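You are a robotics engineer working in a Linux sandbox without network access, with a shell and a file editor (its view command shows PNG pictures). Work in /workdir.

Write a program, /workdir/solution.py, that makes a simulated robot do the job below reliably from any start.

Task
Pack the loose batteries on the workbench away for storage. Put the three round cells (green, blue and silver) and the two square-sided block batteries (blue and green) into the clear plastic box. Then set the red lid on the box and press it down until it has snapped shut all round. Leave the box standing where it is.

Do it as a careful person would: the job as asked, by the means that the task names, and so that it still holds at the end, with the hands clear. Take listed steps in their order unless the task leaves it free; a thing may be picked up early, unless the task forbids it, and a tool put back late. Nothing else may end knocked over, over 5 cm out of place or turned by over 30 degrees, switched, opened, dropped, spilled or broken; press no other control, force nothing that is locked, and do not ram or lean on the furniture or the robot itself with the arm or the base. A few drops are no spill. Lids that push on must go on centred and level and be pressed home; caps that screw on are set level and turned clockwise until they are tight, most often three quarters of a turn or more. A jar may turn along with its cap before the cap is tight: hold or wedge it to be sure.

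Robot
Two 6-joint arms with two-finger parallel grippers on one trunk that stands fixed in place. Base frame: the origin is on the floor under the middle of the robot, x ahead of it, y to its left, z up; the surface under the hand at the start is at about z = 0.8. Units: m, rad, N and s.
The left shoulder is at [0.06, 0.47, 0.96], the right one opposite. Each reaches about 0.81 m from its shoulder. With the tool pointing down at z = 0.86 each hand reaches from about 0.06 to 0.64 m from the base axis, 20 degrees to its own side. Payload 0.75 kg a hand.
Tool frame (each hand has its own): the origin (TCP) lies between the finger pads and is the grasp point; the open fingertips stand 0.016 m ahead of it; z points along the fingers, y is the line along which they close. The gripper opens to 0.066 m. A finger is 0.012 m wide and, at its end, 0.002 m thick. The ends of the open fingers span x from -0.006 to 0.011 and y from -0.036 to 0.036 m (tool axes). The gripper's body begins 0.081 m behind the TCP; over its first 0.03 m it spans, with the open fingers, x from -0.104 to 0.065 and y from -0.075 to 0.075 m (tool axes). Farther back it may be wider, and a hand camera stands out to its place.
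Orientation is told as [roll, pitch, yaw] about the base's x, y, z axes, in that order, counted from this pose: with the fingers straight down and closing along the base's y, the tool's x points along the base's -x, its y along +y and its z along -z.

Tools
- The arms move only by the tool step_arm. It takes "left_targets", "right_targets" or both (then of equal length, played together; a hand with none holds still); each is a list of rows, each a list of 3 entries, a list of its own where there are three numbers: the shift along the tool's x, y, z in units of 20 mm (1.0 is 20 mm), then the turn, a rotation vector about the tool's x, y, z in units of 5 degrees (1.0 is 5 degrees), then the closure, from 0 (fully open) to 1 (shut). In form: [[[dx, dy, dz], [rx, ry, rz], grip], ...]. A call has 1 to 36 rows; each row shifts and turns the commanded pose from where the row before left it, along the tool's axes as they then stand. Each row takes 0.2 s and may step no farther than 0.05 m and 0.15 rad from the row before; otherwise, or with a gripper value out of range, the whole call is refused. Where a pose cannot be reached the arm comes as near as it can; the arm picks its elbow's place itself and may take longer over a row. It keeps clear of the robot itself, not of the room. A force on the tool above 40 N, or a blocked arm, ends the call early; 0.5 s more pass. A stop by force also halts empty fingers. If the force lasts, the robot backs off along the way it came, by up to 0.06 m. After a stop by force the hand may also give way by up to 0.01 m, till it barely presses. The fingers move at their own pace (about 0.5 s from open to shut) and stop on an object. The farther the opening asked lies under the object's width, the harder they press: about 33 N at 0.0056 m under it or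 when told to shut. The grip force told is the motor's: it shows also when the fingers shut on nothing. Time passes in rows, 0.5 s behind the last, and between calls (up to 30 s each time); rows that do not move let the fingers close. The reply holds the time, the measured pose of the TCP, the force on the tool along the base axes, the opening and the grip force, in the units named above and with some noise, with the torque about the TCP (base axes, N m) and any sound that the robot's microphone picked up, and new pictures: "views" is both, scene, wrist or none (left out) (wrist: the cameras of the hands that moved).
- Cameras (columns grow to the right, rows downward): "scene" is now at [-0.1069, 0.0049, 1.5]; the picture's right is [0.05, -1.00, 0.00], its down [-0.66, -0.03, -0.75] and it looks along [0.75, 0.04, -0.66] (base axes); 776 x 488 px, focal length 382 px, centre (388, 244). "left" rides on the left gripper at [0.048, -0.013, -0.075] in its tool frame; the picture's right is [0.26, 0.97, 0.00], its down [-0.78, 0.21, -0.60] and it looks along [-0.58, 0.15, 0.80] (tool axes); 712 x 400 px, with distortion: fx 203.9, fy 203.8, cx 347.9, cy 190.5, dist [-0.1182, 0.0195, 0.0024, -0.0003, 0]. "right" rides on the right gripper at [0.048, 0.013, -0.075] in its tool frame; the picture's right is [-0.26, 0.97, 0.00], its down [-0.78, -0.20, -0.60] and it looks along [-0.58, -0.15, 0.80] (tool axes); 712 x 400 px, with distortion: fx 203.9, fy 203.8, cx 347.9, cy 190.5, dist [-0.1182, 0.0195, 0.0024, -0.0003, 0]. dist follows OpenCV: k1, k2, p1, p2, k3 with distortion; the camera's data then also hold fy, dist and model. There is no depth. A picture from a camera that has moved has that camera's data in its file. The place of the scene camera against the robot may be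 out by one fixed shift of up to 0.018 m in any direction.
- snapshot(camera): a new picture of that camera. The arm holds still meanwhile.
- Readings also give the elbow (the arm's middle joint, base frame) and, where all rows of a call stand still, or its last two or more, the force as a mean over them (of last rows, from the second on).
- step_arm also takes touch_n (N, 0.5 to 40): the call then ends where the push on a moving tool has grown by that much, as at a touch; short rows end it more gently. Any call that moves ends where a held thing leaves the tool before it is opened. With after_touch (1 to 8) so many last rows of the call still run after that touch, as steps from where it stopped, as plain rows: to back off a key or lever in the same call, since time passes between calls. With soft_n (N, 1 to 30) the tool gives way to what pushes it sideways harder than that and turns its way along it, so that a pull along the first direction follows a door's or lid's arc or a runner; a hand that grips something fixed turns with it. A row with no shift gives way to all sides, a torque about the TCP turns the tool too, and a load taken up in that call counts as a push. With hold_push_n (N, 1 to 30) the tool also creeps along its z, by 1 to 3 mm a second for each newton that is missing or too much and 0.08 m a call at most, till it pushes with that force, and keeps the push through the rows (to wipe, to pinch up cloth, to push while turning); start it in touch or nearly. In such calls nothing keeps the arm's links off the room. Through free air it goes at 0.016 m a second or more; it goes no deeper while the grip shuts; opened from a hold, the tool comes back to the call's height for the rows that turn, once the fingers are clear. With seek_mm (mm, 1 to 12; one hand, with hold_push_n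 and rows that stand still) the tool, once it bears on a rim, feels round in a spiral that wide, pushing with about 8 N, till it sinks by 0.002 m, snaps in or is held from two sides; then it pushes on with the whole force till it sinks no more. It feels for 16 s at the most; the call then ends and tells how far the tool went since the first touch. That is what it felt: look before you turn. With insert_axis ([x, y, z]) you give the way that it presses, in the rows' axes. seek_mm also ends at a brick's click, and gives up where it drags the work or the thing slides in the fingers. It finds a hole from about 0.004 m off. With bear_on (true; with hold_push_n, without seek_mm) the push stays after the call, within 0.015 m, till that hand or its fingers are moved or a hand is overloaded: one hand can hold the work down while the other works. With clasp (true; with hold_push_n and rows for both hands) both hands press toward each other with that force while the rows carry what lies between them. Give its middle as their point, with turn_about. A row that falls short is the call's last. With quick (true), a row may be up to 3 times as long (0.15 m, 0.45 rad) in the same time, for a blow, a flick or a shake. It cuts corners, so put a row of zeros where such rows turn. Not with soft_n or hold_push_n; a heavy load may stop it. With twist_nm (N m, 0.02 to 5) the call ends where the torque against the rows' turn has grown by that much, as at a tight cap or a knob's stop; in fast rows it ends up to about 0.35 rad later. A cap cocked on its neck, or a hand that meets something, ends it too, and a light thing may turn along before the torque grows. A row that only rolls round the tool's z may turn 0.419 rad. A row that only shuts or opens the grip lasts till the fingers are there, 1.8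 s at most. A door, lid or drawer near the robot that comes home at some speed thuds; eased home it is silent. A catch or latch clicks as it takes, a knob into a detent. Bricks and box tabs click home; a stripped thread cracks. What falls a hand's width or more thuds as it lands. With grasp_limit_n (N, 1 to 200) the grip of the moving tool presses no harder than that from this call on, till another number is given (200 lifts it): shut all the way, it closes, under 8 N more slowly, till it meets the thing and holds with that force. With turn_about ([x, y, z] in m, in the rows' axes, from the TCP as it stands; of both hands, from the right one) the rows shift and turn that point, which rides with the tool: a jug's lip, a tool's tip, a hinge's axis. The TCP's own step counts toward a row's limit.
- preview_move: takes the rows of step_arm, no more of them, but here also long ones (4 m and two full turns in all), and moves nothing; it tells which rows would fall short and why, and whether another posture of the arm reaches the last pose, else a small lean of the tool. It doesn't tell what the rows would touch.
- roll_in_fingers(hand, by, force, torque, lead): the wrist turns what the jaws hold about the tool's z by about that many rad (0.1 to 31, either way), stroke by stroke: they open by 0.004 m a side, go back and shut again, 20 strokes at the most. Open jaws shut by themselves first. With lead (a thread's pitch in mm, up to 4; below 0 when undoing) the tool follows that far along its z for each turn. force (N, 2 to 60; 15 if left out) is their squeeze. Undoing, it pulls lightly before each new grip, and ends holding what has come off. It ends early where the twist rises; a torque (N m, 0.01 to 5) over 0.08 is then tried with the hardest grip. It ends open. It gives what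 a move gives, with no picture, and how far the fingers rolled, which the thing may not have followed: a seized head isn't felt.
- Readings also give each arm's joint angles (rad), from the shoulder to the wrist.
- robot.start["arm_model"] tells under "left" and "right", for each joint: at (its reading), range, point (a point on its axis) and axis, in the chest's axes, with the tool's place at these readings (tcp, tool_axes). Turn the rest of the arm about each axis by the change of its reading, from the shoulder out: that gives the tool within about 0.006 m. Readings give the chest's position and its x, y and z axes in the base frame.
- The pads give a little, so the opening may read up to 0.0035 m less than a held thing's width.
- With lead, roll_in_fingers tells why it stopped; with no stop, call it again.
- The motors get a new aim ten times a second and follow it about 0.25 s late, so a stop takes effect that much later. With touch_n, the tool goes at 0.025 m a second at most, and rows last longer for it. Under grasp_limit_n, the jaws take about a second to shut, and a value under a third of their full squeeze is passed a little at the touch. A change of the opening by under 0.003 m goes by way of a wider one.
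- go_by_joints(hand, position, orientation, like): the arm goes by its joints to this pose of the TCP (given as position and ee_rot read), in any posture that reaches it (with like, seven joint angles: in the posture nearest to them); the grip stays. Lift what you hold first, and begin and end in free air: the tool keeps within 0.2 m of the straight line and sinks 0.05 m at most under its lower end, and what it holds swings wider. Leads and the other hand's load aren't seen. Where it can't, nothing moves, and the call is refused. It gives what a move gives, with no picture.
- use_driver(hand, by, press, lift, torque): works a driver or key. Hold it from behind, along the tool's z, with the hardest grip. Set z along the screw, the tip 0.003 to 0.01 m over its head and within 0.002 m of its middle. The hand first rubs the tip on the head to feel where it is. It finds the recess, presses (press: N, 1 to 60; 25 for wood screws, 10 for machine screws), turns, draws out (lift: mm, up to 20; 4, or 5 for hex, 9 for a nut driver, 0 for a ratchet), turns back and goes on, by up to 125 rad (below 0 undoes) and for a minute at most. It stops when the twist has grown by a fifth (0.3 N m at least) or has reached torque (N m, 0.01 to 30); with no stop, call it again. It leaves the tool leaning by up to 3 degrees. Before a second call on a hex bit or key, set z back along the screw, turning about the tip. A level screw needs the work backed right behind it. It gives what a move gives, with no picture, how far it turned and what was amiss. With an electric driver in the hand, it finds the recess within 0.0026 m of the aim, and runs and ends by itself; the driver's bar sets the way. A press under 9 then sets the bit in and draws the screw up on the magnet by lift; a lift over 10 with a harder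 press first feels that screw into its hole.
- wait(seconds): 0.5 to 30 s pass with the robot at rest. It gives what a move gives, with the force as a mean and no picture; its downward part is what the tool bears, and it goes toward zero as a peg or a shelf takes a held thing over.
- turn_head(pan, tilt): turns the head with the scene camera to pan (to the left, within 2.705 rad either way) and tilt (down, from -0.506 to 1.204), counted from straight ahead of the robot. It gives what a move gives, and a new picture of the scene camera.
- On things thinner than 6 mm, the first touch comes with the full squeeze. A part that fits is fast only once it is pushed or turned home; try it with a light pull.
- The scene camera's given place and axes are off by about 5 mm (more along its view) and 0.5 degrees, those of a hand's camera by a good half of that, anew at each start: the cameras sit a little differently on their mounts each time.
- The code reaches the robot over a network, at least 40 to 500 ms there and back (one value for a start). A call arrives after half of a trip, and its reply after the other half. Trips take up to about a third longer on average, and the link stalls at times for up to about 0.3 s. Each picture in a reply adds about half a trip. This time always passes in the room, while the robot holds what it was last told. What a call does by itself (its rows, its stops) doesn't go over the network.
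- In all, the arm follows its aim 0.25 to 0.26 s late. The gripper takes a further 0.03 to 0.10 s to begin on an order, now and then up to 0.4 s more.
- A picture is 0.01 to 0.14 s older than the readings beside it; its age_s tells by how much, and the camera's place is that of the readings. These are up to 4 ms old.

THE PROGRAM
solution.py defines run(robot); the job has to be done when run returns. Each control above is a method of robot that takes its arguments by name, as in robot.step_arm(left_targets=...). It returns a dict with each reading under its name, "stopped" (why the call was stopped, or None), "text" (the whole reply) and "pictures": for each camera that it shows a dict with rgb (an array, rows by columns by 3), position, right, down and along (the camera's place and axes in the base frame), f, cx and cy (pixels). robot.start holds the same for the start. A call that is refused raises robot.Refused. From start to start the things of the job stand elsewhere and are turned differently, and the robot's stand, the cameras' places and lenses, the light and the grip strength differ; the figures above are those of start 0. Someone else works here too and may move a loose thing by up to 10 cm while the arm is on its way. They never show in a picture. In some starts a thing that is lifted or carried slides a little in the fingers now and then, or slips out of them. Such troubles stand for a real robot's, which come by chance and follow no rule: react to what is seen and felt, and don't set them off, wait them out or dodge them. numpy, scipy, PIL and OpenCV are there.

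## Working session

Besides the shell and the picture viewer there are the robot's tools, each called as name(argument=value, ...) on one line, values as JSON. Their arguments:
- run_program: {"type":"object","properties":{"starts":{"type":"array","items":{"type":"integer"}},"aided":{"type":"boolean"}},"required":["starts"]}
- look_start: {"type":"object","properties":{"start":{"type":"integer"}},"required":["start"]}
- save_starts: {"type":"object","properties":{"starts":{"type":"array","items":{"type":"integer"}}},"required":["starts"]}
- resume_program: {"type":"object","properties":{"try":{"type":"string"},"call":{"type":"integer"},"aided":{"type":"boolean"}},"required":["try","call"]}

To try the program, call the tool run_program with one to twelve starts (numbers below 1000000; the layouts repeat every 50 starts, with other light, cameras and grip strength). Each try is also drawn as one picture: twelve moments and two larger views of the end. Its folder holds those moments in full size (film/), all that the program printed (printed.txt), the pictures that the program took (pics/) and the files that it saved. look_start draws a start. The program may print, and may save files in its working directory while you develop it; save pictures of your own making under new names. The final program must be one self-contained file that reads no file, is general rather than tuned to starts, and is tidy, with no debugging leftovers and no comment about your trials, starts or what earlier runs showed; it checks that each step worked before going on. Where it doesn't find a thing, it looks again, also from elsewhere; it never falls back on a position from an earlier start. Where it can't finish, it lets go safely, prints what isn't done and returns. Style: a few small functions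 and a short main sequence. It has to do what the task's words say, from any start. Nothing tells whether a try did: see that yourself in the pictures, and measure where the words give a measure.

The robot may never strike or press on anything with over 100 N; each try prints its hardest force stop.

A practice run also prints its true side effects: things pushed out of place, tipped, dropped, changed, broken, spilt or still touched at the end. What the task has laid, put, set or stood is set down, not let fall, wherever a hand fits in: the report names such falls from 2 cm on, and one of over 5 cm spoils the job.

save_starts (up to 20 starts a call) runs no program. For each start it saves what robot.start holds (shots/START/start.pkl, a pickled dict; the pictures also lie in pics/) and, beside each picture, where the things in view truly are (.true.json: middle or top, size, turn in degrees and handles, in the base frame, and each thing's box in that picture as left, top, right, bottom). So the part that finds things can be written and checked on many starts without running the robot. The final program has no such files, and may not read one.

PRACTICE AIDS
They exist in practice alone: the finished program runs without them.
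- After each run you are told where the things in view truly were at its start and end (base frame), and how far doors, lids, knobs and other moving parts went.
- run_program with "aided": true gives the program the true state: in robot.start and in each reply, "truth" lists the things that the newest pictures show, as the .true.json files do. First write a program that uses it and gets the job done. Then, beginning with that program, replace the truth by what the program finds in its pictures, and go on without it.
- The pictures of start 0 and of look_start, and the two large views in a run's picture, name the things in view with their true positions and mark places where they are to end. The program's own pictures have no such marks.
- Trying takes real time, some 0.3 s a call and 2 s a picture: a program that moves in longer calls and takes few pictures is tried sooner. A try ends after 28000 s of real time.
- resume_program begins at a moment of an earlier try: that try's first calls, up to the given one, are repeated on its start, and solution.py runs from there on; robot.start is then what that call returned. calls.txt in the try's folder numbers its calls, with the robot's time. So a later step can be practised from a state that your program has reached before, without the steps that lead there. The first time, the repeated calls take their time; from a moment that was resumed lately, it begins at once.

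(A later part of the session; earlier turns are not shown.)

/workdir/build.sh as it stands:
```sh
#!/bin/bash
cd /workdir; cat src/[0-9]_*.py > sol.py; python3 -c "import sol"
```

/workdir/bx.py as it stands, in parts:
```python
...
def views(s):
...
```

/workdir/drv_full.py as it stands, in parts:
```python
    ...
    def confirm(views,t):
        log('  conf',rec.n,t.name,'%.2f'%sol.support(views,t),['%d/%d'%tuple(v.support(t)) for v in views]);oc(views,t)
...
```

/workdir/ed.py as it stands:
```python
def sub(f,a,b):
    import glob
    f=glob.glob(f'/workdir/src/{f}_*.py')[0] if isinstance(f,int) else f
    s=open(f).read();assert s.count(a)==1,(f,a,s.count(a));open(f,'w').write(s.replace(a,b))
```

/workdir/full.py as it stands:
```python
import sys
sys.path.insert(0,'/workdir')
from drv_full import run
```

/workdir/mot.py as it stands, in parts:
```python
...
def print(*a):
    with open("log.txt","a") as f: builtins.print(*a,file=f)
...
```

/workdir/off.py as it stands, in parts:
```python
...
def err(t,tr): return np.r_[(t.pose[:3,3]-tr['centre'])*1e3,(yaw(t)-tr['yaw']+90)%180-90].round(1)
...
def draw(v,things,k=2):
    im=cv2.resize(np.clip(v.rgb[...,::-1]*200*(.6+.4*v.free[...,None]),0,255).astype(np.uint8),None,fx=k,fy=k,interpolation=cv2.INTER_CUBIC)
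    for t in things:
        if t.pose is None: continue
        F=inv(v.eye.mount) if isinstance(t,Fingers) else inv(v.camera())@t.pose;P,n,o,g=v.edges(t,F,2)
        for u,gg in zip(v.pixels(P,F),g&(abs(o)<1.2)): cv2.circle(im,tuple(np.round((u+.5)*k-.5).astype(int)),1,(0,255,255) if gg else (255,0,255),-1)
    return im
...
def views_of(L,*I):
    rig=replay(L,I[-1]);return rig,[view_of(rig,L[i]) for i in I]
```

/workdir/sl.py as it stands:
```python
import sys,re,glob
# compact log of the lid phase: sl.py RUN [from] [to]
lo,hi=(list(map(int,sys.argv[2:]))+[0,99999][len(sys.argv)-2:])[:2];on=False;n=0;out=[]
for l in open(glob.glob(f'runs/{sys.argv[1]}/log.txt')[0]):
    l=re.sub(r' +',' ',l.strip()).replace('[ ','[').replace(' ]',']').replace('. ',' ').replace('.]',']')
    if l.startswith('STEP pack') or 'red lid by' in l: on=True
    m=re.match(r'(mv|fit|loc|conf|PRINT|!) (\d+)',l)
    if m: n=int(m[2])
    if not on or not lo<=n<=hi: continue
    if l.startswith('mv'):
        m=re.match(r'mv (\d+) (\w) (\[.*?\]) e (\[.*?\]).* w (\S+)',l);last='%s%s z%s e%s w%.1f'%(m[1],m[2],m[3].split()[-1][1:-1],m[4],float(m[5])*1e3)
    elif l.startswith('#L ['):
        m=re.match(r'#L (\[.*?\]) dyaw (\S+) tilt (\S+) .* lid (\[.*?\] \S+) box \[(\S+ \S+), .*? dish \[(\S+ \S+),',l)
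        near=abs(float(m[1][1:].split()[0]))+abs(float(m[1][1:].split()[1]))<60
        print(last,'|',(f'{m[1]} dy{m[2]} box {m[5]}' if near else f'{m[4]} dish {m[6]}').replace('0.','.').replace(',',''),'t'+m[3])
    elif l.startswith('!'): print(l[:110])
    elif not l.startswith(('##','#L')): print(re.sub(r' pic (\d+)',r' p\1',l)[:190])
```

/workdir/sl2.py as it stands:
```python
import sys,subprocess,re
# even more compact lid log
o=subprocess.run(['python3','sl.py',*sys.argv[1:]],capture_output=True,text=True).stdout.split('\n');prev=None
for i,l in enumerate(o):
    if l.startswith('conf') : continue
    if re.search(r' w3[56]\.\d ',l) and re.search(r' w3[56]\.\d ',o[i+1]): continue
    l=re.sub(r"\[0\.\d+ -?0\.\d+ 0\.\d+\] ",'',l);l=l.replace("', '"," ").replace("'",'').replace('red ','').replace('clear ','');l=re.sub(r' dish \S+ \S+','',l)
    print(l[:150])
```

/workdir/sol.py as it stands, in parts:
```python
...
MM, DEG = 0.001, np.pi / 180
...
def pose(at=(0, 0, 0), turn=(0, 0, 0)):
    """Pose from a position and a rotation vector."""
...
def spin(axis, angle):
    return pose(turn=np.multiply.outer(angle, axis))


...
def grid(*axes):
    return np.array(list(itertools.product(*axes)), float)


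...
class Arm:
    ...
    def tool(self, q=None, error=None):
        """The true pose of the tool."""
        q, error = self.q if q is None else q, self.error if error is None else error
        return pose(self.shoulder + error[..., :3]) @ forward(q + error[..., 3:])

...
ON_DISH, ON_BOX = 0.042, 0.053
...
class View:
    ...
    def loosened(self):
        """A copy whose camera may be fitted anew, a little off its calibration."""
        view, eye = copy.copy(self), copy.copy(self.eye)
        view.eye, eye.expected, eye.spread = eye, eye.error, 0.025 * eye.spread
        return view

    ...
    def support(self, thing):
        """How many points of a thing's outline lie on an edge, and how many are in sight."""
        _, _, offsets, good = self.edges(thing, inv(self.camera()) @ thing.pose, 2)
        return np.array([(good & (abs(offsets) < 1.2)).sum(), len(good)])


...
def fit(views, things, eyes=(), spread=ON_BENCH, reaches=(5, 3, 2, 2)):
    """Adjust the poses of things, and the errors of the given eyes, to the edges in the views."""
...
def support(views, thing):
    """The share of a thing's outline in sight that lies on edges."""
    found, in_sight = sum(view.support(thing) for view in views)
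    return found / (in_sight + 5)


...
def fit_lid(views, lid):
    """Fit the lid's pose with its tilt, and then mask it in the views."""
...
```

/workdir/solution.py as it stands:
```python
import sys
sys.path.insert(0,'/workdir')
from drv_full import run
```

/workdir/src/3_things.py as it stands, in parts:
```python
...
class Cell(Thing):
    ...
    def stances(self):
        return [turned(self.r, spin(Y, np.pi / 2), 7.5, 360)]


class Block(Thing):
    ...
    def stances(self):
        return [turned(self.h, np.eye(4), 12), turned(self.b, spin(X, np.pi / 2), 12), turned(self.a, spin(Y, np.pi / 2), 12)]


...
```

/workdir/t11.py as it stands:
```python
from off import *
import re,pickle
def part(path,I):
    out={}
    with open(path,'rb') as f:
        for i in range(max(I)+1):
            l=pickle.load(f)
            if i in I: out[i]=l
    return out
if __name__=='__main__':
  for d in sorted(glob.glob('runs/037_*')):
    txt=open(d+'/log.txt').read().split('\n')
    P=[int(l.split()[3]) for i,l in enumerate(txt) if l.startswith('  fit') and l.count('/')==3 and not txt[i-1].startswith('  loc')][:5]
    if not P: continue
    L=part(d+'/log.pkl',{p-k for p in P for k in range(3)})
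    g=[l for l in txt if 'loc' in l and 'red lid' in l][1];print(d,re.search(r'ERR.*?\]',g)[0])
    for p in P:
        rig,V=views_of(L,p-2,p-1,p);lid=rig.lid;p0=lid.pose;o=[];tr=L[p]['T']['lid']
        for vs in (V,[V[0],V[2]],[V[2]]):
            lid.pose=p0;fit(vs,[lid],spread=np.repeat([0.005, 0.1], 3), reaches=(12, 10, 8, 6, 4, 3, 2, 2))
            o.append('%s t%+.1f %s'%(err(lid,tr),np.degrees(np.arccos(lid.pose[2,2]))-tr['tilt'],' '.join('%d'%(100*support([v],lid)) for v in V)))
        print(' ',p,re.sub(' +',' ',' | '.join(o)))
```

```bash
cd /workdir && python3 - <<'E'
from ed import sub
sub(3,'''    grain, relief, trim = 3 * MM, 0, ()
''','''    grain, relief, trim, proof = 3 * MM, 0, (), 0.55
''')
sub(3,'''    size, footing = (84.4, 48.4, 29.1, 7.9), ON_DISH
''','''    size, proof, footing = (84.4, 48.4, 29.1, 7.9), 0.35, ON_DISH
''')
sub(6,'''max(scores) + share > 0.55''','''max(scores) + share > thing.proof''')
sub(8,'''def fit_lid(views, lid):
    """Fit the lid's pose with its tilt, and then mask it in the views."""
    loose = [view.loosened() for view in views]
    fit(loose, [lid], [view.eye for view in loose], np.repeat([0.005, 0.1], 3), (12, 10, 8, 6, 4, 3, 2, 2))
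    confirm(loose, lid)
''','''def fit_lid(views, lid, guesses):
    """Fit the lid's pose with its tilt, from the best of some guesses, and then mask it in the views."""
    trials = []
    for guess in guesses:
        lid.pose, loose = guess, [view.loosened() for view in views]
        fit(loose, [lid], [view.eye for view in loose], np.repeat([0.005, 0.1], 3), (12, 10, 8, 6, 4, 3, 2, 2))
        trials.append((support(loose, lid), lid.pose, loose))
    _, lid.pose, loose = max(trials, key=lambda trial: trial[0])
    confirm(loose, lid)
''')
sub(8,'''    fit_lid(views, rig.lid)
    arm.hold''','''    fit_lid(views, rig.lid, arm.tool() @ spin(X, np.array([0, -15, 15]) * DEG) @ arm.hold)
    arm.hold''')
sub(8,'''    fit_lid(views, rig.lid)
    (glimpse''','''    fit_lid(views, rig.lid, rig.lid.pose @ spin(X, np.array([0, -8, 8]) * DEG))
    (glimpse''')
E
./build.sh; cat > t14.py <<'E'
from t11 import *
for d,P in (('045_start0',(95,98)),('045_start18',(96,99)),('045_start15',(95,98))):
    L=part(f'runs/{d}/log.pkl',set(range(P[0]-3,P[1]+2)))
    print(d,[(i,l['cam'],l['n']) for i,l in L.items()])
E
python3 t14.py
```

```text
045_start0 [(92, 'left', 321), (93, 'scene', 323), (94, 'left', 325), (95, 'right', 327), (96, 'right', 329), (97, 'scene', 331), (98, 'left', 333), (99, 'right', 335)]
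045_start18 [(93, 'scene', 323), (94, 'left', 325), (95, 'right', 327), (96, 'right', 329), (97, 'scene', 331), (98, 'left', 333), (99, 'right', 335), (100, 'right', 337)]
045_start15 [(92, 'right', 315), (93, 'left', 318), (94, 'scene', 320), (95, 'left', 322), (96, 'right', 324), (97, 'right', 326), (98, 'scene', 328), (99, 'left', 330)]
```

```bash
cd /workdir && cat > t14.py <<'E'
from t11 import *
ims=[]
for d,P in (('045_start0',(95,99)),('045_start18',(95,99)),('045_start15',(96,))):
    L=part(f'runs/{d}/log.pkl',set(range(P[0]-3,P[-1]+2)))
    for p in P:
        rig,V=views_of(L,p-2,p-1,p);lid=rig.lid;tr=L[p]['T']['lid'];arm=[a for a in rig.arms if a.held][0];best=(0,)
        for a in (0,-10,10,-20,20):
            lid.pose=arm.tool()@spin(X,a*DEG)@arm.hold;vs=[v.loosened() for v in V]
            fit(vs,[lid],[v.eye for v in vs],np.repeat([0.005, 0.1], 3),(12, 10, 8, 6, 4, 3, 2, 2))
            print(d,p,a,err(lid,tr),'tilt %.1f/%d'%(np.degrees(np.arccos(lid.pose[2,2])),tr['tilt']),'%.2f'%support(vs,lid),np.degrees(gap(arm.hold,inv(arm.tool())@lid.pose)[3:]))
            best=max(best,(support(vs,lid),a,lid.pose,vs))
        lid.pose=best[2]
        if p==95: ims.append(np.hstack([cv2.resize(draw(v,[lid],1),(660,400)) for v in best[3]]))
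cv2.imwrite('v/m.png',np.vstack(ims))
E
python3 t14.py
```

```text
045_start0 95 0 [  2.1   1.9 -10.6   0.8] tilt 8.8/11 0.37 [  1.13   3.05 -13.41]
045_start0 95 -10 [  1.8   0.5 -16.8  -1.6] tilt 8.0/11 0.16 [-2.2   3.86 -3.96]
045_start0 95 10 [ 1.5  2.  -0.1  1. ] tilt 11.6/11 0.73 [16.51 -0.06 -2.63]
045_start0 95 -20 [ -2.3  -5.  -38.4  -6.4] tilt 27.2/11 0.09 [-17.35   5.46   9.09]
045_start0 95 20 [1.4 2.1 0.1 1. ] tilt 11.6/11 0.75 [16.56 -0.08 -2.63]
045_start0 99 0 [ 4.   7.6 -9.4  4.4] tilt 4.4/19 0.39 [-0.8  -3.62 -1.09]
045_start0 99 -10 [ 4.   7.6 -9.4  4.6] tilt 4.3/19 0.40 [-0.82 -3.83 -1.11]
045_start0 99 10 [1.8 2.6 1.5 0.7] tilt 18.3/19 0.61 [14.45 -4.74 10.08]
045_start0 99 -20 [  2.6   1.8 -28.2   1.9] tilt 27.6/19 0.33 [-21.12   5.54 -15.72]
045_start0 99 20 [1.3 2.4 0.8 1. ] tilt 18.8/19 0.65 [15.03 -5.24 10.06]
045_start18 95 0 [ 4.1 -0.9 -3.6 -0.3] tilt 5.7/10 0.23 [11.74  0.32  4.95]
045_start18 95 -10 [  8.4   4.5 -28.3  -5.5] tilt 23.1/10 0.15 [-14.66   6.18  -3.19]
045_start18 95 10 [ 3.3 -1.8  1.9  4.5] tilt 6.3/10 0.33 [ 9.93 -4.25  0.59]
045_start18 95 -20 [ 13.5   0.5 -31.8   1.3] tilt 23.8/10 0.17 [-12.49  -0.28  -8.14]
045_start18 95 20 [ 3.9 -1.   1.4 -0. ] tilt 10.1/10 0.60 [14.8   0.82  1.09]
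045_start18 99 0 [ 7.1 -1.5 -1.9 -1.8] tilt 5.3/7 0.43 [ 5.17  2.53 -0.86]
045_start18 99 -10 [ 6.5 -1.3 -2.3 -1.6] tilt 5.9/7 0.40 [ 5.69  2.47 -1.33]
045_start18 99 10 [ 4.1 -1.1  0.9 -0.1] tilt 7.0/7 0.62 [ 2.91  1.13 -3.52]
045_start18 99 -20 [ 7.3 -1.7 -2.1 -1.8] tilt 5.1/7 0.45 [ 4.75  2.45 -0.83]
045_start18 99 20 [ 4.1 -1.1  0.9 -0.1] tilt 7.0/7 0.64 [ 2.97  1.16 -3.49]
045_start15 96 0 [ 3.5 -2.3 -0.9  0.3] tilt 9.0/8 0.63 [ 1.15 -4.53  1.08]
045_start15 96 -10 [ 3.4 -2.3 -0.8  0.2] tilt 9.0/8 0.63 [ 1.14 -4.56  1.12]
045_start15 96 10 [ 3.4 -2.3 -1.   0.3] tilt 9.0/8 0.64 [ 1.15 -4.52  1.08]
045_start15 96 -20 [ 1.4 -3.4  3.2  1.1] tilt 6.0/8 0.21 [-2.34 -3.62  1.97]
045_start15 96 20 [ 3.4 -2.3 -0.9  0.3] tilt 9.0/8 0.63 [ 1.15 -4.52  1.08]
```

```bash
cd /workdir && python3 - <<'E'
from ed import sub
sub(8,'''def fit_lid(views, lid, guesses):
    """Fit the lid's pose with its tilt, from the best of some guesses, and then mask it in the views."""
    trials = []
    for guess in guesses:
''','''def fit_lid(views, lid, pivot):
    """Fit the lid's pose with its tilt, if need be from guesses turned about a pivot, and then mask it in the views."""
    trials = []
    for guess in pivot @ pose(turn=grid((0, 9, -9, 18, -18), (0, 8, -8), (0,)) * DEG) @ inv(pivot) @ lid.pose:
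''')
sub(8,'''lid.pose, loose))
''','''lid.pose, loose))
        if trials[-1][0] > 0.6:
            break
''')
sub(8,'''fit_lid(views, rig.lid, arm.tool() @ spin(X, np.array([0, -15, 15]) * DEG) @ arm.hold)''','''fit_lid(views, rig.lid, arm.tool())''')
sub(8,'''fit_lid(views, rig.lid, rig.lid.pose @ spin(X, np.array([0, -8, 8]) * DEG))''','''fit_lid(views, rig.lid, rig.lid.pose)''')
E
./build.sh; for s in 16 17; do echo "== $s"; python3 sl2.py 045_start$s | grep -v "^loc.*box" | head -64; done
```

```text
== 16
STEP pack True 402 t 909.8
loc 424 p116 lid True 0.52 yaw 89.9 tilt 0.0 ERR [1.8 -0.2 -0.1] -0.1 tt 0 [97/237 46/211 47/231 173/257 39/71] 4.7s
fit 434 p118 lid by [0.5 -1.5 -0.8] [-0.4 -0 0] yaw 90.0 tilt 0.8 ERR [2.8 -1.5 -1.6] -0.0 tt 0 [114/223]
439r z.8519 e[-0.2 -0 0.6] w35.8 | [.36 -.19 .85] -9.0 t0
441r z.8533 e[1.1 0.5 1.4] w19.9 | [.357 -.188 .851] -86.0 t0
443r z.8734 e[2.2 0.6 2.1] w17.1 | [.355 -.186 .86] -84.0 t9
445r z.8733 e[0.2 0.2 -0.1] w16.5 | [.356 -.186 .86] -84.0 t9
447r z.8732 e[0.1 0.3 -0.1] w15.7 | [.356 -.185 .86] -84.0 t9
449r z.9312 e[1.1 -0.5 -0] w15.7 | [.354 -.185 .918] -84.0 t8
451r z.9322 e[-0.2 0.2 1] w15.7 | [.352 -.192 .92] -29.0 t8
463r z.9377 e[0.7 -1.2 -0.9] w15.7 | [.359 -.19 .924] -35.0 t9
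465r z.8889 e[1.4 0.5 0.3] w15.7 | [.359 -.188 .875] -35.0 t9
467r z.8746 e[0.7 1.2 1] w15.7 | [.359 -.188 .861] -36.0 t9
469r z.8756 e[1 0.7 1] w66.1 | [.36 -.188 .85] -35.0 t0
loc 495 p140 lid True 0.58 yaw 144.5 tilt 0.0 ERR [1.7 -0.1 -0.1] -0.5 tt 0 [34/231 41/252 92/217 151/259 42/68] 4.8s
fit 502 p142 lid by [0.3 -1.4 0.5] [0.4 0.4 -0.1] yaw 144.3 tilt 0.7 ERR [2.8 -1.2 0.1] -0.7 tt 0 [100/205]
513r z.8534 e[0.1 0.4 1.3] w36.1 | [.36 -.188 .85] -35.0 t0
515r z.8538 ew19.3 | [.361 -.188 .854] -36.0 t3
517r z.8684 e[-1.2 1.4 -0.2] w16.5 | [.358 -.185 .858] -36.0 t8
519r z.8686 ew16.5 | [.358 -.184 .858] -36.0 t8
521r z.8686 e[-0.1 0.2 -0] w15.7 | [.358 -.184 .859] -36.0 t7
523r z.9284 e[-1 -0.5 -0.9] w15.7 | [.358 -.184 .917] -36.0 t8
525r z.928 e[2.1 -2.3 -1.3] w15.7 | [-.1 -1 85] dy-2.0 box .339 -.036 t8
536r z.8869 e[0.1 -1.1 -3.1] w15.7 | [4.8 -2.4 50] dy.0 box .339 -.036 t4
544r z.8878 e[-0.4 -0.5 -2.1] w15.7 | [4.7 -3.4 52] dy-1.0 box .339 -.036 t4
546r z.8893 e[0.6 0.4 -0.6] w15.7 | [3.6 -4.3 54] dy-1.0 box .339 -.036 t3
548r z.8815 e[1.6 1 0.6] w15.7 | [2.6 -5.2 46] dy-1.0 box .339 -.036 t3
550r z.8804 e[1.4 0.6 -0.5] w15.7 | [.6 -5.1 45] dy-1.0 box .342 -.036 t3
552r z.8776 e[3.2 1.8 3.4] w15.7 | [-.5 -7 41] dy.0 box .345 -.035 t6
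554r z.8754 e[1.7 1.2 1.2] w15.7 | [-1.1 -1.9 40] dy.0 box .345 -.037 t6
556r z.8724 e[1.1 0.2 -1.3] w15.7 | [0 0 38] dy-1.0 box .345 -.037 t2
558r z.8729 ew21.6 | [0 0 31] dy.0 box .344 -.037 t0
loc 581 p175 lid True 0.79 yaw 3.4 tilt 0.0 ERR [2.9 0.6 -0.1] 0.4 tt 0 [152/247 103/265 180/274 201/257 60/71] 7.1s
STEP cover True 581 t 1276.2
! 584 step_arm None [heard: snap]
loc 611 p180 lid True 0.73 yaw 2.8 tilt 0.2 ERR [2.4 -0.2 2] -0.2 tt 0 [46/240 22/266 180/264 167/255 58/71] 5.0s
STEP press True 611 t 1363.5
STEP rest True 611 t 1363.5

== 17
STEP pack True 292 t 669.6
loc 312 p73 lid True 0.45 yaw 89.6 tilt 0.0 ERR [-0.5 -1.5 -0.1] -0.4 tt 0 [23/240 15/236 44/229 157/253 36/66] 4.2s
fit 337 p80 lid by [-0.9 -1.3 -1.3] [0.2 -0.7 -0.4] yaw 89.1 tilt 0.6 ERR [-0.2 -2.7 -1.4] -0.9 tt 0 [97/192]
344r z.8514 e[1.9 -0.2 0.6] w36.0 | [.41 -.24 .85] -9.0 t0
346r z.8516 ew20.8 | [.41 -.24 .851] -9.0 t0
348r z.8689 e[3 -1 -0.2] w18.0 | [.404 -.238 .875] -87.0 t10
350r z.8679 e[1 -1.2 -1] w17.8 | [.406 -.24 .874] -87.0 t10
352r z.8669 e[1.3 -0.7 -1] w17.3 | [.408 -.241 .872] -88.0 t9
354r z.93 e[0.7 -1.2 0.2] w17.3 | [.402 -.237 .936] -86.0 t9
356r z.9273 e[-1.6 1.5 -2.6] w17.0 | [.403 -.245 .928] -6.0 t5
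367r z.9297 e[-0.6 -1.3 -4.7] w17.0 | [.405 -.241 .919] -1.0 t7
369r z.9329 e[-1.2 0 -1.5] w17.0 | [.405 -.24 .922] -1.0 t7
371r z.8826 e[-1.4 -0.6 -1.8] w17.0 | [.405 -.241 .872] -1.0 t7
373r z.8689 e[-0.9 -0.6 -0.5] w16.9 | [.405 -.241 .858] -1.0 t8
375r z.8692 ew65.9 | [.407 -.242 .85] -1.0 t0
loc 399 p104 lid True 0.53 yaw 169.1 tilt 0.0 ERR [-0.2 -1.6 -0.1] -0.9 tt 0 [47/232 22/219 111/256 120/259 38/62] 4.4s
fit 429 p111 lid by [2.9 1.1 2.8] yaw 169.9 tilt 0.4 ERR [4.1 -0.1 3] -0.1 tt 0 [102/229]
442l z.8517 e[-0.4 0.4 -3.5] w36.0 | [.409 -.244 .85] -1.0 t0
444l z.8551 e[0.5 -0.7 3.4] w23.2 | [.409 -.243 .851] -1.0 t1
446l z.8734 e[0.4 -0.1 0] w16.9 | [.411 -.241 .859] -9.0 t7
448l z.8736 e[0 -0.1 0.1] w16.4 | [.411 -.241 .86] -9.0 t7
450l z.8746 e[-0.2 -0.5 1.1] w15.7 | [.41 -.242 .861] -9.0 t7
452l z.9257 e[1.5 0.9 -5.2] w15.7 | [.408 -.242 .91] -9.0 t8
454l z.9307 e[-0.8 -1.8 -0.2] w15.7 | [-4 2.1 87] dy2.0 box .391 -.038 t8
465l z.8911 e[0.6 -0.2 -0.7] w15.7 | [-5.1 3.7 52] dy1.0 box .391 -.038 t5
473l z.8902 e[-0 0.2 -2.4] w15.7 | [-4.3 4.3 50] dy2.0 box .391 -.038 t6
475l z.8904 e[-1.5 -0.1 -2.2] w15.7 | [-3.3 6.3 50] dy1.0 box .391 -.038 t6
477l z.893 e[0.5 -0 0.4] w15.7 | [-4.9 5.1 53] dy2.0 box .391 -.038 t5
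479l z.8841 ew15.7 | [-5.7 4.5 44] dy2.0 box .391 -.038 t5
481l z.8854 e[3.2 -0.2 1.8] w15.8 | [-1.8 2.4 45] dy3.0 box .391 -.038 t5
483l z.8821 e[5.7 -0 6.6] w15.8 | [-2.3 3.3 43] dy.0 box .39 -.038 t3
485l z.8823 e[1 -3.7 6.8] w15.8 | [-.6 .8 49] dy2.0 box .391 -.037 t1
487l z.8763 e[-1 -0.8 0.2] w15.8 | [-.5 -2.8 42] dy1.0 box .389 -.036 t3
489l z.8755 e[0.5 0.1 -0.8] w21.8 | [-.5 -2.8 36] dy1.0 box .389 -.036 t9
loc 513 p146 lid True 0.57 yaw 146.4 tilt 0.0 ERR [1.9 -0.3 -3.1] 0.4 tt 4 [89/267 40/264 130/247 59/202 47/68] 4.6s
! 519 step_arm None [heard: snap]
loc 539 p151 lid True 0.74 yaw 145.4 tilt 0.0 ERR [2.3 -1.3 -0.1] -0.6 tt 0 [124/273 141/267 195/243 99/203 53/68] 5.4s
STEP cover True 539 t 1256.5
loc 570 p156 lid True 0.73 yaw 145.7 tilt 0.5 ERR [2.4 -0.8 0.2] -0.3 tt 0 [147/273 148/269 190/242 64/194 58/68] 5.0s
STEP press True 570 t 1349.2
STEP rest True 570 t 1349.2
```

```bash
cd /workdir && tail -n 30 x_press.py x_press2.py x_press3.py x_tol.py x_rub.py; grep -c "heard: snap" runs/*/log.txt | grep -v ":0" | tr '\n' ' '; grep -ho "heard: [a-z, ]*" runs/*/log.txt | sort | uniq -c
```

```text
==> x_press.py <==
import sys
sys.path.insert(0,'/workdir')
from mot import *
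def run(robot):
    G=Rig(robot);a=G.arms['right'];l=G.arms['left']
    G.snap('scene');t=G.T['lid'];c=np.array(t['centre']);Y=rz(D(t['yaw']))
    l.line(l.pose()[0]+[0,0.02,0.0])
    a.grip(1)
    R=aim(D(55),D(20),0);a.jump(c+[0,-0.03,0.08],R)
    for x,y in((0,0),(.065,0),(-.065,0)):
        p=c+Y@[x,y,0.009]-R@[.0035,0,.015]
        a.line(p+[0,0,0.015],R);a.settle(2)
        for dz in(0.002,-.004,-.010,-.016,-.022,-.028,-.034,-0.04):
            q=a.solve(p+[0,0,dz],R,a.q);a.tp=p;r=a.play([q],learn=False);a.say('dz%g'%dz)
            if dz in(-.01,-.022,-.04) or r['stopped']: G.snap('left');G.tell('lid')
            if r['stopped']: break
        for dz in (-0.02,0): 
            if not r['stopped']: a.play([a.solve(p+[0,0,dz],R,a.q)],learn=False)
        a.line(p+[0,0,0.02],R);G.snap('left');G.tell('lid','spares')

==> x_press2.py <==
import sys
sys.path.insert(0,'/workdir')
from drv_lid import *
from sol import *
def go(robot,spots,depths=(5,2,0,-2,-4,-7,-10,-14,-18)):
    rec=Rec(robot);rig=rec.rig=sol.Rig(rec)
    s=os.getcwd().split('start')[-1].split('_')[0]
    restore(sol,rig,pickle.load(open(sorted(glob.glob(f'/workdir/runs/*_start{s}/landed.pkl'))[-1],'rb')))
    arm=rig.right
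    views=inspect(rig,arm,rig.lid.pose[:3,3],0.24,2)+[rig.look(rig.head)]
    rig.lid.pose=rig.box.pose@pose(Z*(rig.box.h+0.001))
    sol.fit(views,[rig.lid],spread=np.repeat([0.005, 0.1], 3), reaches=(12, 10, 8, 6, 4, 3, 2, 2))
    log(describe(sol,rec,rig.lid),rec.T['lid'])
    arm.opening=0
    for x,y in spots:
        p=carried(rig.lid.pose,np.array([[x*MM,y*MM,5.5*MM]]))[0];t=p-arm.shoulder
        lean=np.arange(0,45,5)*DEG
        T=pose(p)@aim(np.arctan2(t[1],t[0]),lean)@pose(-TIP);k=np.argmin(strain(arm.joints(T))+(lean/.5)**2);T=T[k]
        log('press',x,y,'lean',5*k,arm.joints(T).round(2))
        arm.travel(arm.joints(raised(T,.04)))
        arm.settle(raised(T,.012))
        for d in depths:
            arm.move(raised(T,d*MM),step=.008,free=False);rec.snapshot(camera=arm.name);l=rec.T['lid'];b=rec.T['clear spares box']
            log('  ',d,(gap(T,arm.tool())[:3]*1e3).round(1),rec.last[arm.name+'_contact_force'][2],l['centre'][2],l['tilt'],l['foot_top_z'],b['centre'][:2])
        arm.move(raised(T,.04),free=False)
    log(rec.T['lid'])

==> x_press3.py <==
sys.path.insert(0,'/workdir')
from drv_lid import *
from sol import *
def go(robot,spots,depths=(5,2,0,-2,-4,-7,-10,-14,-18)):
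    rec=Rec(robot);rig=rec.rig=sol.Rig(rec)
    survey(rig)
    for i in range(2):
        sol.move_lid(rig)
        for a in rig.arms: a.park()
        if rig.lid.pose[2,3]>.856: break
        sol.locate(sol.inspect(rig,rig.right,rig.lid.pose[:3,3])+[rig.look(rig.head)],rig.lid)
    rig.look(rig.head);lidrel(rec)
    arm=rig.right
    views=inspect(rig,arm,rig.lid.pose[:3,3],0.24,2)+[rig.look(rig.head)]
    rig.lid.pose=rig.box.pose@pose(Z*(rig.box.h+0.001))
    sol.fit(views,[rig.lid],spread=np.repeat([0.005, 0.1], 3), reaches=(12, 10, 8, 6, 4, 3, 2, 2))
    log(describe(sol,rec,rig.lid),rec.T['lid'])
    arm.opening=0
    for x,y in spots:
        p=carried(rig.lid.pose,np.array([[x*MM,y*MM,5.5*MM]]))[0];t=p-arm.shoulder
        lean=np.arange(0,45,5)*DEG
        T=pose(p)@aim(np.arctan2(t[1],t[0]),lean)@pose(-TIP);k=np.argmin(strain(arm.joints(T))+(lean/.5)**2);T=T[k]
        log('press',x,y,'lean',5*k,arm.joints(T).round(2))
        arm.travel(arm.joints(raised(T,.04)))
        arm.settle(raised(T,.012))
        for d in depths:
            arm.move(raised(T,d*MM),step=.002,free=False);rec.snapshot(camera=arm.name);l=rec.T['lid'];b=rec.T['clear spares box']
            log('  ',d,(gap(T,arm.tool())[:3]*1e3).round(1),rec.last[arm.name+'_contact_force'][2],l['centre'][2],l['tilt'],l['foot_top_z'],b['centre'][:2])
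        arm.move(raised(T,.04),free=False)
    log(rec.T['lid'])

==> x_tol.py <==
import sys
sys.path.insert(0,'/workdir')
from mot import *
import mot
def run(robot):
    G=Rig(robot);a=G.arms['right'];l=G.arms['left'];side=-1
    a.jump(*a.pose());G.snap('scene')
    def rel(tag):
        b,t=G.T['clear spares box'],G.T['lid'];y=D(b['yaw'])+np.pi
        print('##',tag,(rz(-y)@np.subtract(t['centre'],b['centre'])*1e3).round(1),t['yaw']-b['yaw'],t['tilt'],t['foot_top_z'],'box',b['centre'],b['yaw'],b['tilt'],G.r['right_width'])
    for dx,dy,dw in((0,3,0),(0,-3,0),(3,0,0),(-3,0,0),(6,0,0),(0,0,3),(0,0,-3),(0,6,0),(0,-6,0),(-6,0,0)):
        bx=G.T['clear spares box'];psi=D(bx['yaw']);c=np.array(bx['centre'])+rz(psi+np.pi)@[dx/1e3,dy/1e3,0]
        p,R=a.pose();az=np.arctan2(R[1,2],R[0,2])
        lp,lR=lidpose(G.T['lid'],az);hp,hR=lR.T@(p-lp),lR.T@R
        R2=rz(psi+D(dw))@rv([0,-D(3),0])
        for z in(0.89,0.878,0.866):
            a.line(np.r_[c[:2],z]+R2@hp,R2@hR,step=0.004,learn=z>0.87)
            if z==0.878: a.settle();G.snap('left');rel('hover %s'%((dx,dy,dw),))
        G.snap('left');rel('  down')
        a.grip(1-0.024/0.066)
        p,R=a.pose();a.line(p-R[:,2]*0.025,step=0.004);G.snap('left');rel('  free')
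        t=G.T['lid'];az=D(t['yaw']+180-35);e=rim_point(t['centre'],D(t['yaw']),az)+[0,0,t['centre'][2]-.0085]
        R=aim(az,D(90-15),D(90*side));up=R[:,1]*np.sign(R[2,1])
        p=e+up*0.009+R[:,2]*(0.006-0.015)-R[:,0]*0.0035
        a.line(p-R[:,2]*0.025,R,g=1-0.036/0.066);a.settle(2);a.line(p,step=0.006);a.settle(1.5,3)
        a.grip(1,grasp_limit_n=8,hold=8);a.line(p+[0,0,0.035],aim(az,D(90-10),D(90*side)),step=0.005);a.grip(1,grasp_limit_n=200,hold=3);G.snap('left');rel('  again')
        if G.r['right_width']<0.008: return

==> x_rub.py <==
sys.path.insert(0,'/workdir')
import drv_full,sol
from sol import *
from rec import *
def point_at(rig, spot):
    options = []
    for arm, lean in itertools.product(rig.arms, np.arange(0, 41, 5) * DEG):
        outward = unit((spot - arm.shoulder) * [1, 1, 0])
        tool = pose(spot) @ aim(np.arctan2(outward[1], outward[0]), lean) @ pose(-TIP)
        options.append((strain(arm.joints(tool)) + (lean / 0.5) ** 2, arm, tool, outward))
    _, arm, tool, outward = min(options, key=lambda option: option[0])
    rig.other(arm).park()
    arm.opening = 0
    arm.travel(arm.joints(raised(tool, 0.04)))
    arm.settle(raised(tool, 0.012), 3 * MM)
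    return arm,tool,outward
def run(robot):
    s=os.getcwd().split('start')[-1].split('_')[0]
    rec,rig=drv_full.resume_at(robot,'037_start'+s,{'0':372,'3':375,'4':406}[s])
    def see(tag): rec.snapshot(camera=arm.name);lidrel(rec,tag)
    lid=rig.lid
    lid.pose={'0':pose([.3797,-.0222,.8656],np.radians([2.4,2.9,0]))@spin(Z,9.4*DEG),'3':pose([.2868,.026,.8651],np.radians([-8.7,-.8,0]))@spin(Z,4.3*DEG)}[s]
    views=inspect(rig,rig.left,lid.pose[:3,3],count=2)+[rig.look(rig.head)];sol.fit_tilt(views,lid)
    uphill=unit(-lid.pose[:3,2]*[1,1,0]);log('uphill',uphill)
    for depth in (0.005,0.012):
        arm,tool,out=point_at(rig,carried(lid.pose,np.array([[0,0,.006]]))[0]);see('before')
        T=pose(-depth*(Z+.2*out))@tool
        arm.move(T,step=.004,free=False);see('down')
        arm.move(pose(uphill*.01)@T,step=.003,free=False);see('drag')
        arm.move(pose(uphill*.01)@raised(tool,.04),free=False);see('up')
runs/012_start2/log.txt:1 runs/027_start5/log.txt:1 runs/028_start5/log.txt:1 runs/029_start5/log.txt:1 runs/032_start5/log.txt:1 runs/033_start5/log.txt:1 runs/036_start2/log.txt:1 runs/037_start1/log.txt:1 runs/037_start10/log.txt:1 runs/037_start14/log.txt:1 runs/037_start3/log.txt:1 runs/037_start4/log.txt:1 runs/043_start0/log.txt:1 runs/044_start3/log.txt:1 runs/045_start0/log.txt:1 runs/045_start11/log.txt:1 runs/045_start12/log.txt:1 runs/045_start13/log.txt:1 runs/045_start15/log.txt:1 runs/045_start16/log.txt:1 runs/045_start17/log.txt:1 runs/045_start18/log.txt:1 runs/045_start19/log.txt:1 runs/045_start5/log.txt:1 runs/045_start7/log.txt:1 runs/045_start9/log.txt:1      26 heard: snap
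      1 heard: thud
```

View /workdir/runs/045_start12/film.png

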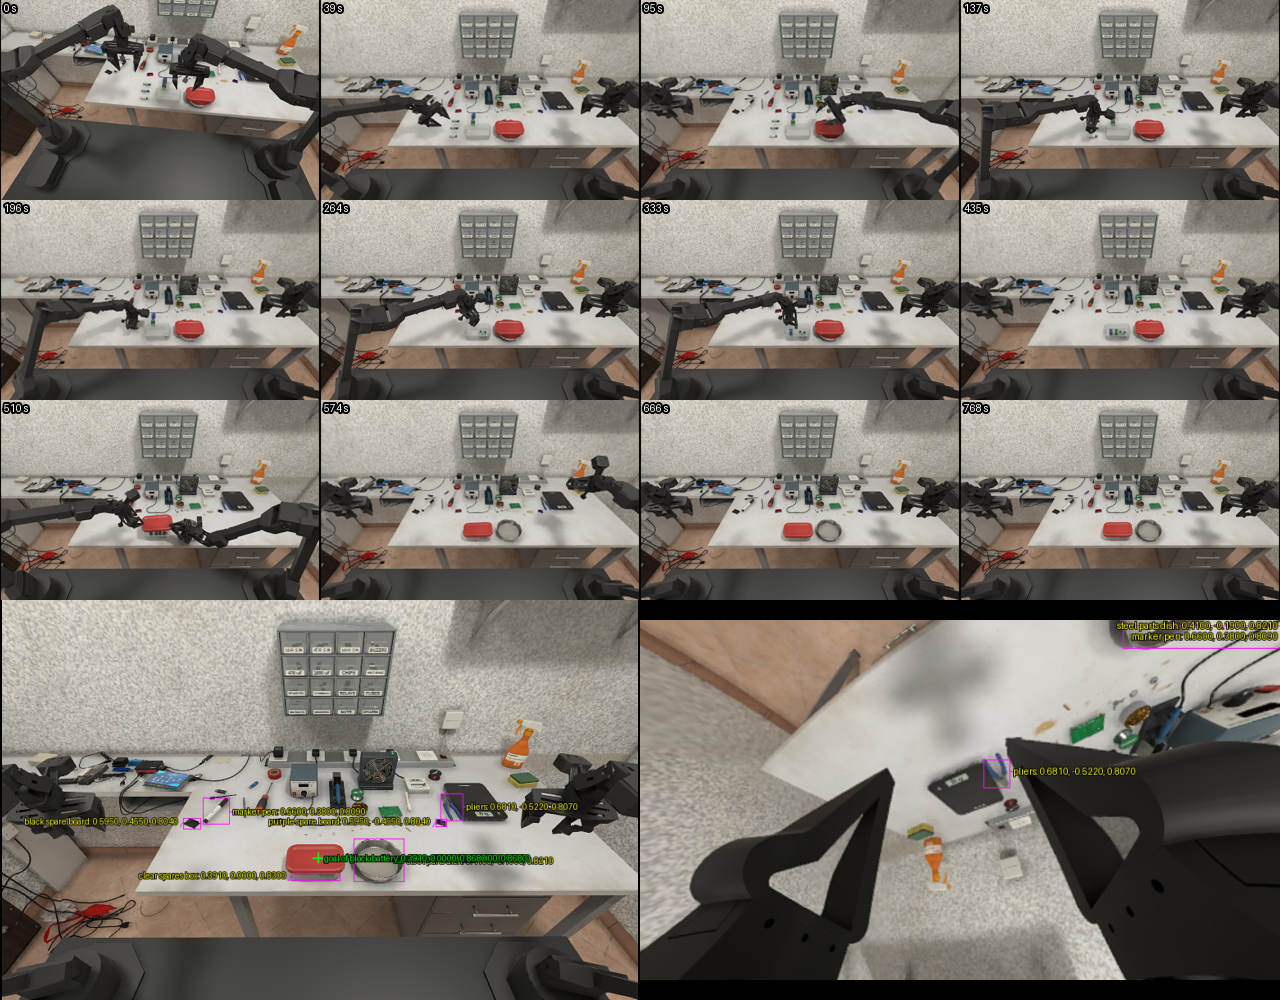

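```bash
cd /workdir && for r in 027 028 029 032 033; do echo == $r; grep -vE "^    mv|^#L|^  (loc|fit|conf)" runs/${r}_start5/log.txt | sed 's/  */ /g' | cut -c1-110 | tail -32; done 2>&1 | head -120
```

```text
== 027
press 50 0 [ 1.1241 1.099 0.3771 -0.061 1.7316 0.0195]
 ! 13 step_arm None ['heard: snap']
press -50 0 [ 1.0114 0.6469 1.2331 -0.061 1.3277 0.0193]
press 0 0 [ 1.0718 0.8043 0.945 -0.061 1.4585 0.0194]
press 0 22 [ 1.1042 0.7452 1.0547 -0.061 1.4078 0.0192]
press 0 -22 [ 1.0409 0.8752 0.8113 -0.061 1.5213 0.0195]
== 028
 -18 [2.5 4.6 1.8] 12.6 0.861 0 [0.852, 0.869] [0.321, 0.008]
press 0 25 lean 5 [ 1.11 0.66 1.2 -0.06 1.27 0.02]
 5 [ 0.4 -0.4 5. ] -4.7 0.861 0 [0.852, 0.869] [0.321, 0.008]
 2 [0.4 0.5 2. ] -4.9 0.861 0 [0.852, 0.869] [0.321, 0.008]
 0 [ 0.6 -0.1 0.8] -0.6 0.861 0 [0.852, 0.869] [0.321, 0.008]
 -2 [0.8 0.7 0.7] 4.6 0.861 0 [0.852, 0.869] [0.321, 0.009]
 -4 [1.1 1.7 0.8] 0.4 0.861 0 [0.852, 0.869] [0.321, 0.009]
 -7 [1.3 1.8 0.9] 2.5 0.861 0 [0.852, 0.869] [0.321, 0.009]
 -10 [1.4 1.9 0.8] 7.5 0.861 0 [0.852, 0.869] [0.321, 0.01]
 -14 [1.6 1.9 0.9] 5.9 0.861 0 [0.852, 0.869] [0.322, 0.01]
 -18 [1.9 2.4 1.1] 5.0 0.861 0 [0.852, 0.869] [0.322, 0.011]
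press 0 -25 lean 10 [ 1.04 0.71 1.11 -0.06 1.21 0.02]
 5 [0.1 0.9 4.7] -4.6 0.861 0 [0.852, 0.869] [0.322, 0.011]
 2 [0.2 0.8 2.3] -1.7 0.861 0 [0.852, 0.869] [0.322, 0.011]
 0 [-0.3 -0. 2. ] -2.7 0.861 0 [0.852, 0.869] [0.322, 0.011]
 -2 [0.5 0.6 1.5] -1.2 0.861 0 [0.852, 0.869] [0.322, 0.011]
 -4 [0.7 0.8 1.3] -0.7 0.861 0 [0.852, 0.869] [0.322, 0.011]
 -7 [1.2 1.4 1.5] 3.3 0.861 0 [0.852, 0.869] [0.322, 0.011]
 -10 [1.4 1.7 1.5] 6.5 0.861 0 [0.852, 0.869] [0.323, 0.012]
 -14 [1.7 2. 1.5] 5.0 0.861 0 [0.852, 0.869] [0.323, 0.012]
 -18 [2.2 2.9 1.7] 3.5 0.861 0 [0.852, 0.869] [0.324, 0.013]
press 0 0 lean 10 [ 1.07 0.65 1.22 -0.06 1.16 0.02]
 5 [-0.6 -1.3 2.1] -6.5 0.861 0 [0.852, 0.869] [0.324, 0.013]
 2 [-0.2 -0.9 2.5] -2.5 0.861 0 [0.852, 0.869] [0.324, 0.013]
 0 [ 0.2 -0.3 1.2] 0.0 0.861 0 [0.852, 0.869] [0.324, 0.013]
 -2 [0.6 0.1 1.2] 0.9 0.861 0 [0.852, 0.869] [0.324, 0.013]
 -4 [0.4 0.2 1.2] -0.6 0.861 0 [0.852, 0.869] [0.324, 0.014]
 -7 [0.9 0.9 1.4] 0.4 0.861 0 [0.852, 0.869] [0.324, 0.014]
 -10 [1.1 1.3 1.5] 6.7 0.861 0 [0.852, 0.869] [0.325, 0.015]
 -14 [1.7 2.2 1.5] 6.9 0.861 0 [0.852, 0.869] [0.325, 0.016]
 -18 [2.4 3.3 1.3] 9.3 0.861 0 [0.852, 0.869] [0.326, 0.017]
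{'name': 'lid', 'centre': [0.325, 0.017, 0.861], 'size': [0.17, 0.098, 0.017], 'yaw': -82.0, 'tilt': 0, 'foot_
== 029
[0.3266 0.0075 0.8602] yaw 98.6 tilt 0.1 ERR [ 8.6 4.5 -0.8] 0.6 tt 0 {'name': 'lid', 'centre': [0.318, 0.003,
press 0 0 lean 10 [ 1.07 0.65 1.22 -0.06 1.16 0.02]
 5 [ 0.6 -0.2 3.2] -5.1 0.861 0 [0.852, 0.869] [0.318, 0.003]
 3 [ 0.3 -0.2 3.4] -0.5 0.861 0 [0.852, 0.869] [0.318, 0.003]
 2 [0.6 1. 3. ] -0.8 0.861 0 [0.852, 0.869] [0.318, 0.003]
 1 [0.3 0.8 1.8] -0.1 0.861 0 [0.852, 0.869] [0.318, 0.003]
 ! 22 step_arm None ['heard: snap']
 0 [0.4 0.7 1.6] -0.5 0.861 0 [0.852, 0.869] [0.318, 0.003]
 -1 [0.5 0.9 1.4] -2.1 0.861 0 [0.852, 0.869] [0.318, 0.003]
 -2 [0.6 1. 1.4] -1.5 0.861 0 [0.852, 0.869] [0.318, 0.003]
 -4 [1. 1. 1.1] 6.4 0.861 0 [0.852, 0.869] [0.318, 0.003]
 -7 [0.8 1.4 1.5] -1.3 0.861 0 [0.852, 0.869] [0.319, 0.004]
 -10 [1.2 1.9 1.3] 7.6 0.861 0 [0.852, 0.869] [0.319, 0.004]
 -14 [1.8 3. 1.6] 7.2 0.861 0 [0.852, 0.869] [0.319, 0.005]
 -18 [2.5 4.3 1.4] 11.1 0.861 0 [0.852, 0.869] [0.32, 0.006]
 -24 [3.2 5.3 1.6] 13.6 0.86 0 [0.852, 0.869] [0.321, 0.008]
 -30 [4.4 6.7 1.9] 20.0 0.86 0 [0.852, 0.869] [0.322, 0.01]
 -36 [5.9 8.5 1.6] 19.5 0.86 0 [0.852, 0.869] [0.324, 0.012]
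 ! 44 step_arm stopped in row 23 (right hand): the force on the tool passed its limit at 45 N (the readings ar
== 032
[0.3222 0.013 0.8603] yaw 98.8 tilt 0.2 ERR [ 9.2 4. -0.7] 0.8 tt 0 {'name': 'lid', 'centre': [0.313, 0.009, 0
press 0 0 lean 10 [ 1.08 0.66 1.21 -0.06 1.17 0.02]
 5 [-0. -2. 5.8] -2.7 0.861 0 [0.852, 0.869] [0.313, 0.008]
 3 [ 0.9 -0.9 5.2] 2.2 0.861 0 [0.852, 0.869] [0.313, 0.008]
 2 [ 1. -0.2 5.2] -1.9 0.861 0 [0.852, 0.869] [0.313, 0.008]
 ! 107 step_arm None ['heard: snap']
 1 [ 0.5 -1.9 1.3] -4.3 0.861 0 [0.852, 0.869] [0.313, 0.008]
 0 [ 1.2 -0.4 2.5] 0.2 0.861 0 [0.852, 0.869] [0.313, 0.008]
 -1 [1.1 0.2 1.4] 0.5 0.861 0 [0.852, 0.869] [0.313, 0.009]
 -2 [1.4 0.3 1.4] 4.6 0.861 0 [0.852, 0.869] [0.313, 0.009]
 -4 [1.4 0.4 1.4] -2.4 0.861 0 [0.852, 0.869] [0.313, 0.009]
 -7 [1.5 0.5 1.3] 2.9 0.861 0 [0.852, 0.869] [0.313, 0.009]
 -10 [1.8 0.7 1.8] 5.1 0.861 0 [0.852, 0.869] [0.314, 0.009]
 -14 [2.1 1.6 1.7] 6.3 0.861 0 [0.852, 0.869] [0.314, 0.011]
 -18 [2.6 2.2 2.1] 6.3 0.861 0 [0.852, 0.869] [0.315, 0.011]
 -24 [3.2 3.4 1.8] 11.8 0.861 0 [0.852, 0.869] [0.315, 0.013]
{'name': 'lid', 'centre': [0.315, 0.012, 0.861], 'size': [0.17, 0.098, 0.017], 'yaw': -82.0, 'tilt': 0, 'foot_
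== 033
[0.3265 0.0074 0.8602] yaw 98.6 tilt 0.0 ERR [ 8.5 4.4 -0.8] 0.6 tt 0 {'name': 'lid', 'centre': [0.318, 0.003,
press 0 0 lean 10 [ 1.07 0.65 1.22 -0.06 1.16 0.02]
 5 [-0.9 -0.2 4. ] -3.2 0.861 0 [0.852, 0.869] [0.318, 0.003]
 ! 17 step_arm None ['heard: snap']
 -18 [1.9 4.1 0.4] 12.9 0.859 0 [0.851, 0.868] [0.32, 0.007]
 10 [-0.4 1. 13.9] 1.5 0.859 0 [0.851, 0.868] [0.32, 0.007]
{'name': 'lid', 'centre': [0.32, 0.007, 0.859], 'size': [0.17, 0.098, 0.017], 'yaw': -82.0, 'tilt': 0, 'foot_t
```

```bash
cd /workdir && ./build.sh && cat > t15.py <<'E'
from t11 import *
for d,P in (('045_start0',(95,99)),('045_start18',(95,99)),('045_start15',(96,))):
    L=part(f'runs/{d}/log.pkl',set(range(P[0]-3,P[-1]+2)))
    for p in P:
        rig,V=views_of(L,p-2,p-1,p);lid=rig.lid;tr=L[p]['T']['lid'];arm=[a for a in rig.arms if a.held][0];t0=time.time()
        fit_lid(V,lid,arm.tool())
        print(d,p,err(lid,tr),'tilt %.1f/%d'%(np.degrees(np.arccos(lid.pose[2,2])),tr['tilt']),time.time()-t0)
print([s[0,2,3] for s in lid.stances()])
E
python3 t15.py; cp full.py solution.py
```

```text
045_start0 95 [ 1.5  1.9 -0.1  1. ] tilt 11.6/11 0.19536328315734863
045_start0 99 [1.4 2.5 0.8 1.1] tilt 18.7/19 0.19665265083312988
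045_start18 95 [ 4.  -1.2  1.3 -0.1] tilt 10.1/10 0.533881425857544
045_start18 99 [ 4.2 -1.   0.9 -0.1] tilt 7.0/7 0.24448800086975098
045_start15 96 [ 3.5 -2.3 -0.9  0.3] tilt 9.0/8 0.05299806594848633
[np.float64(0.8499000000000001), np.float64(0.8159000000000001)]
```

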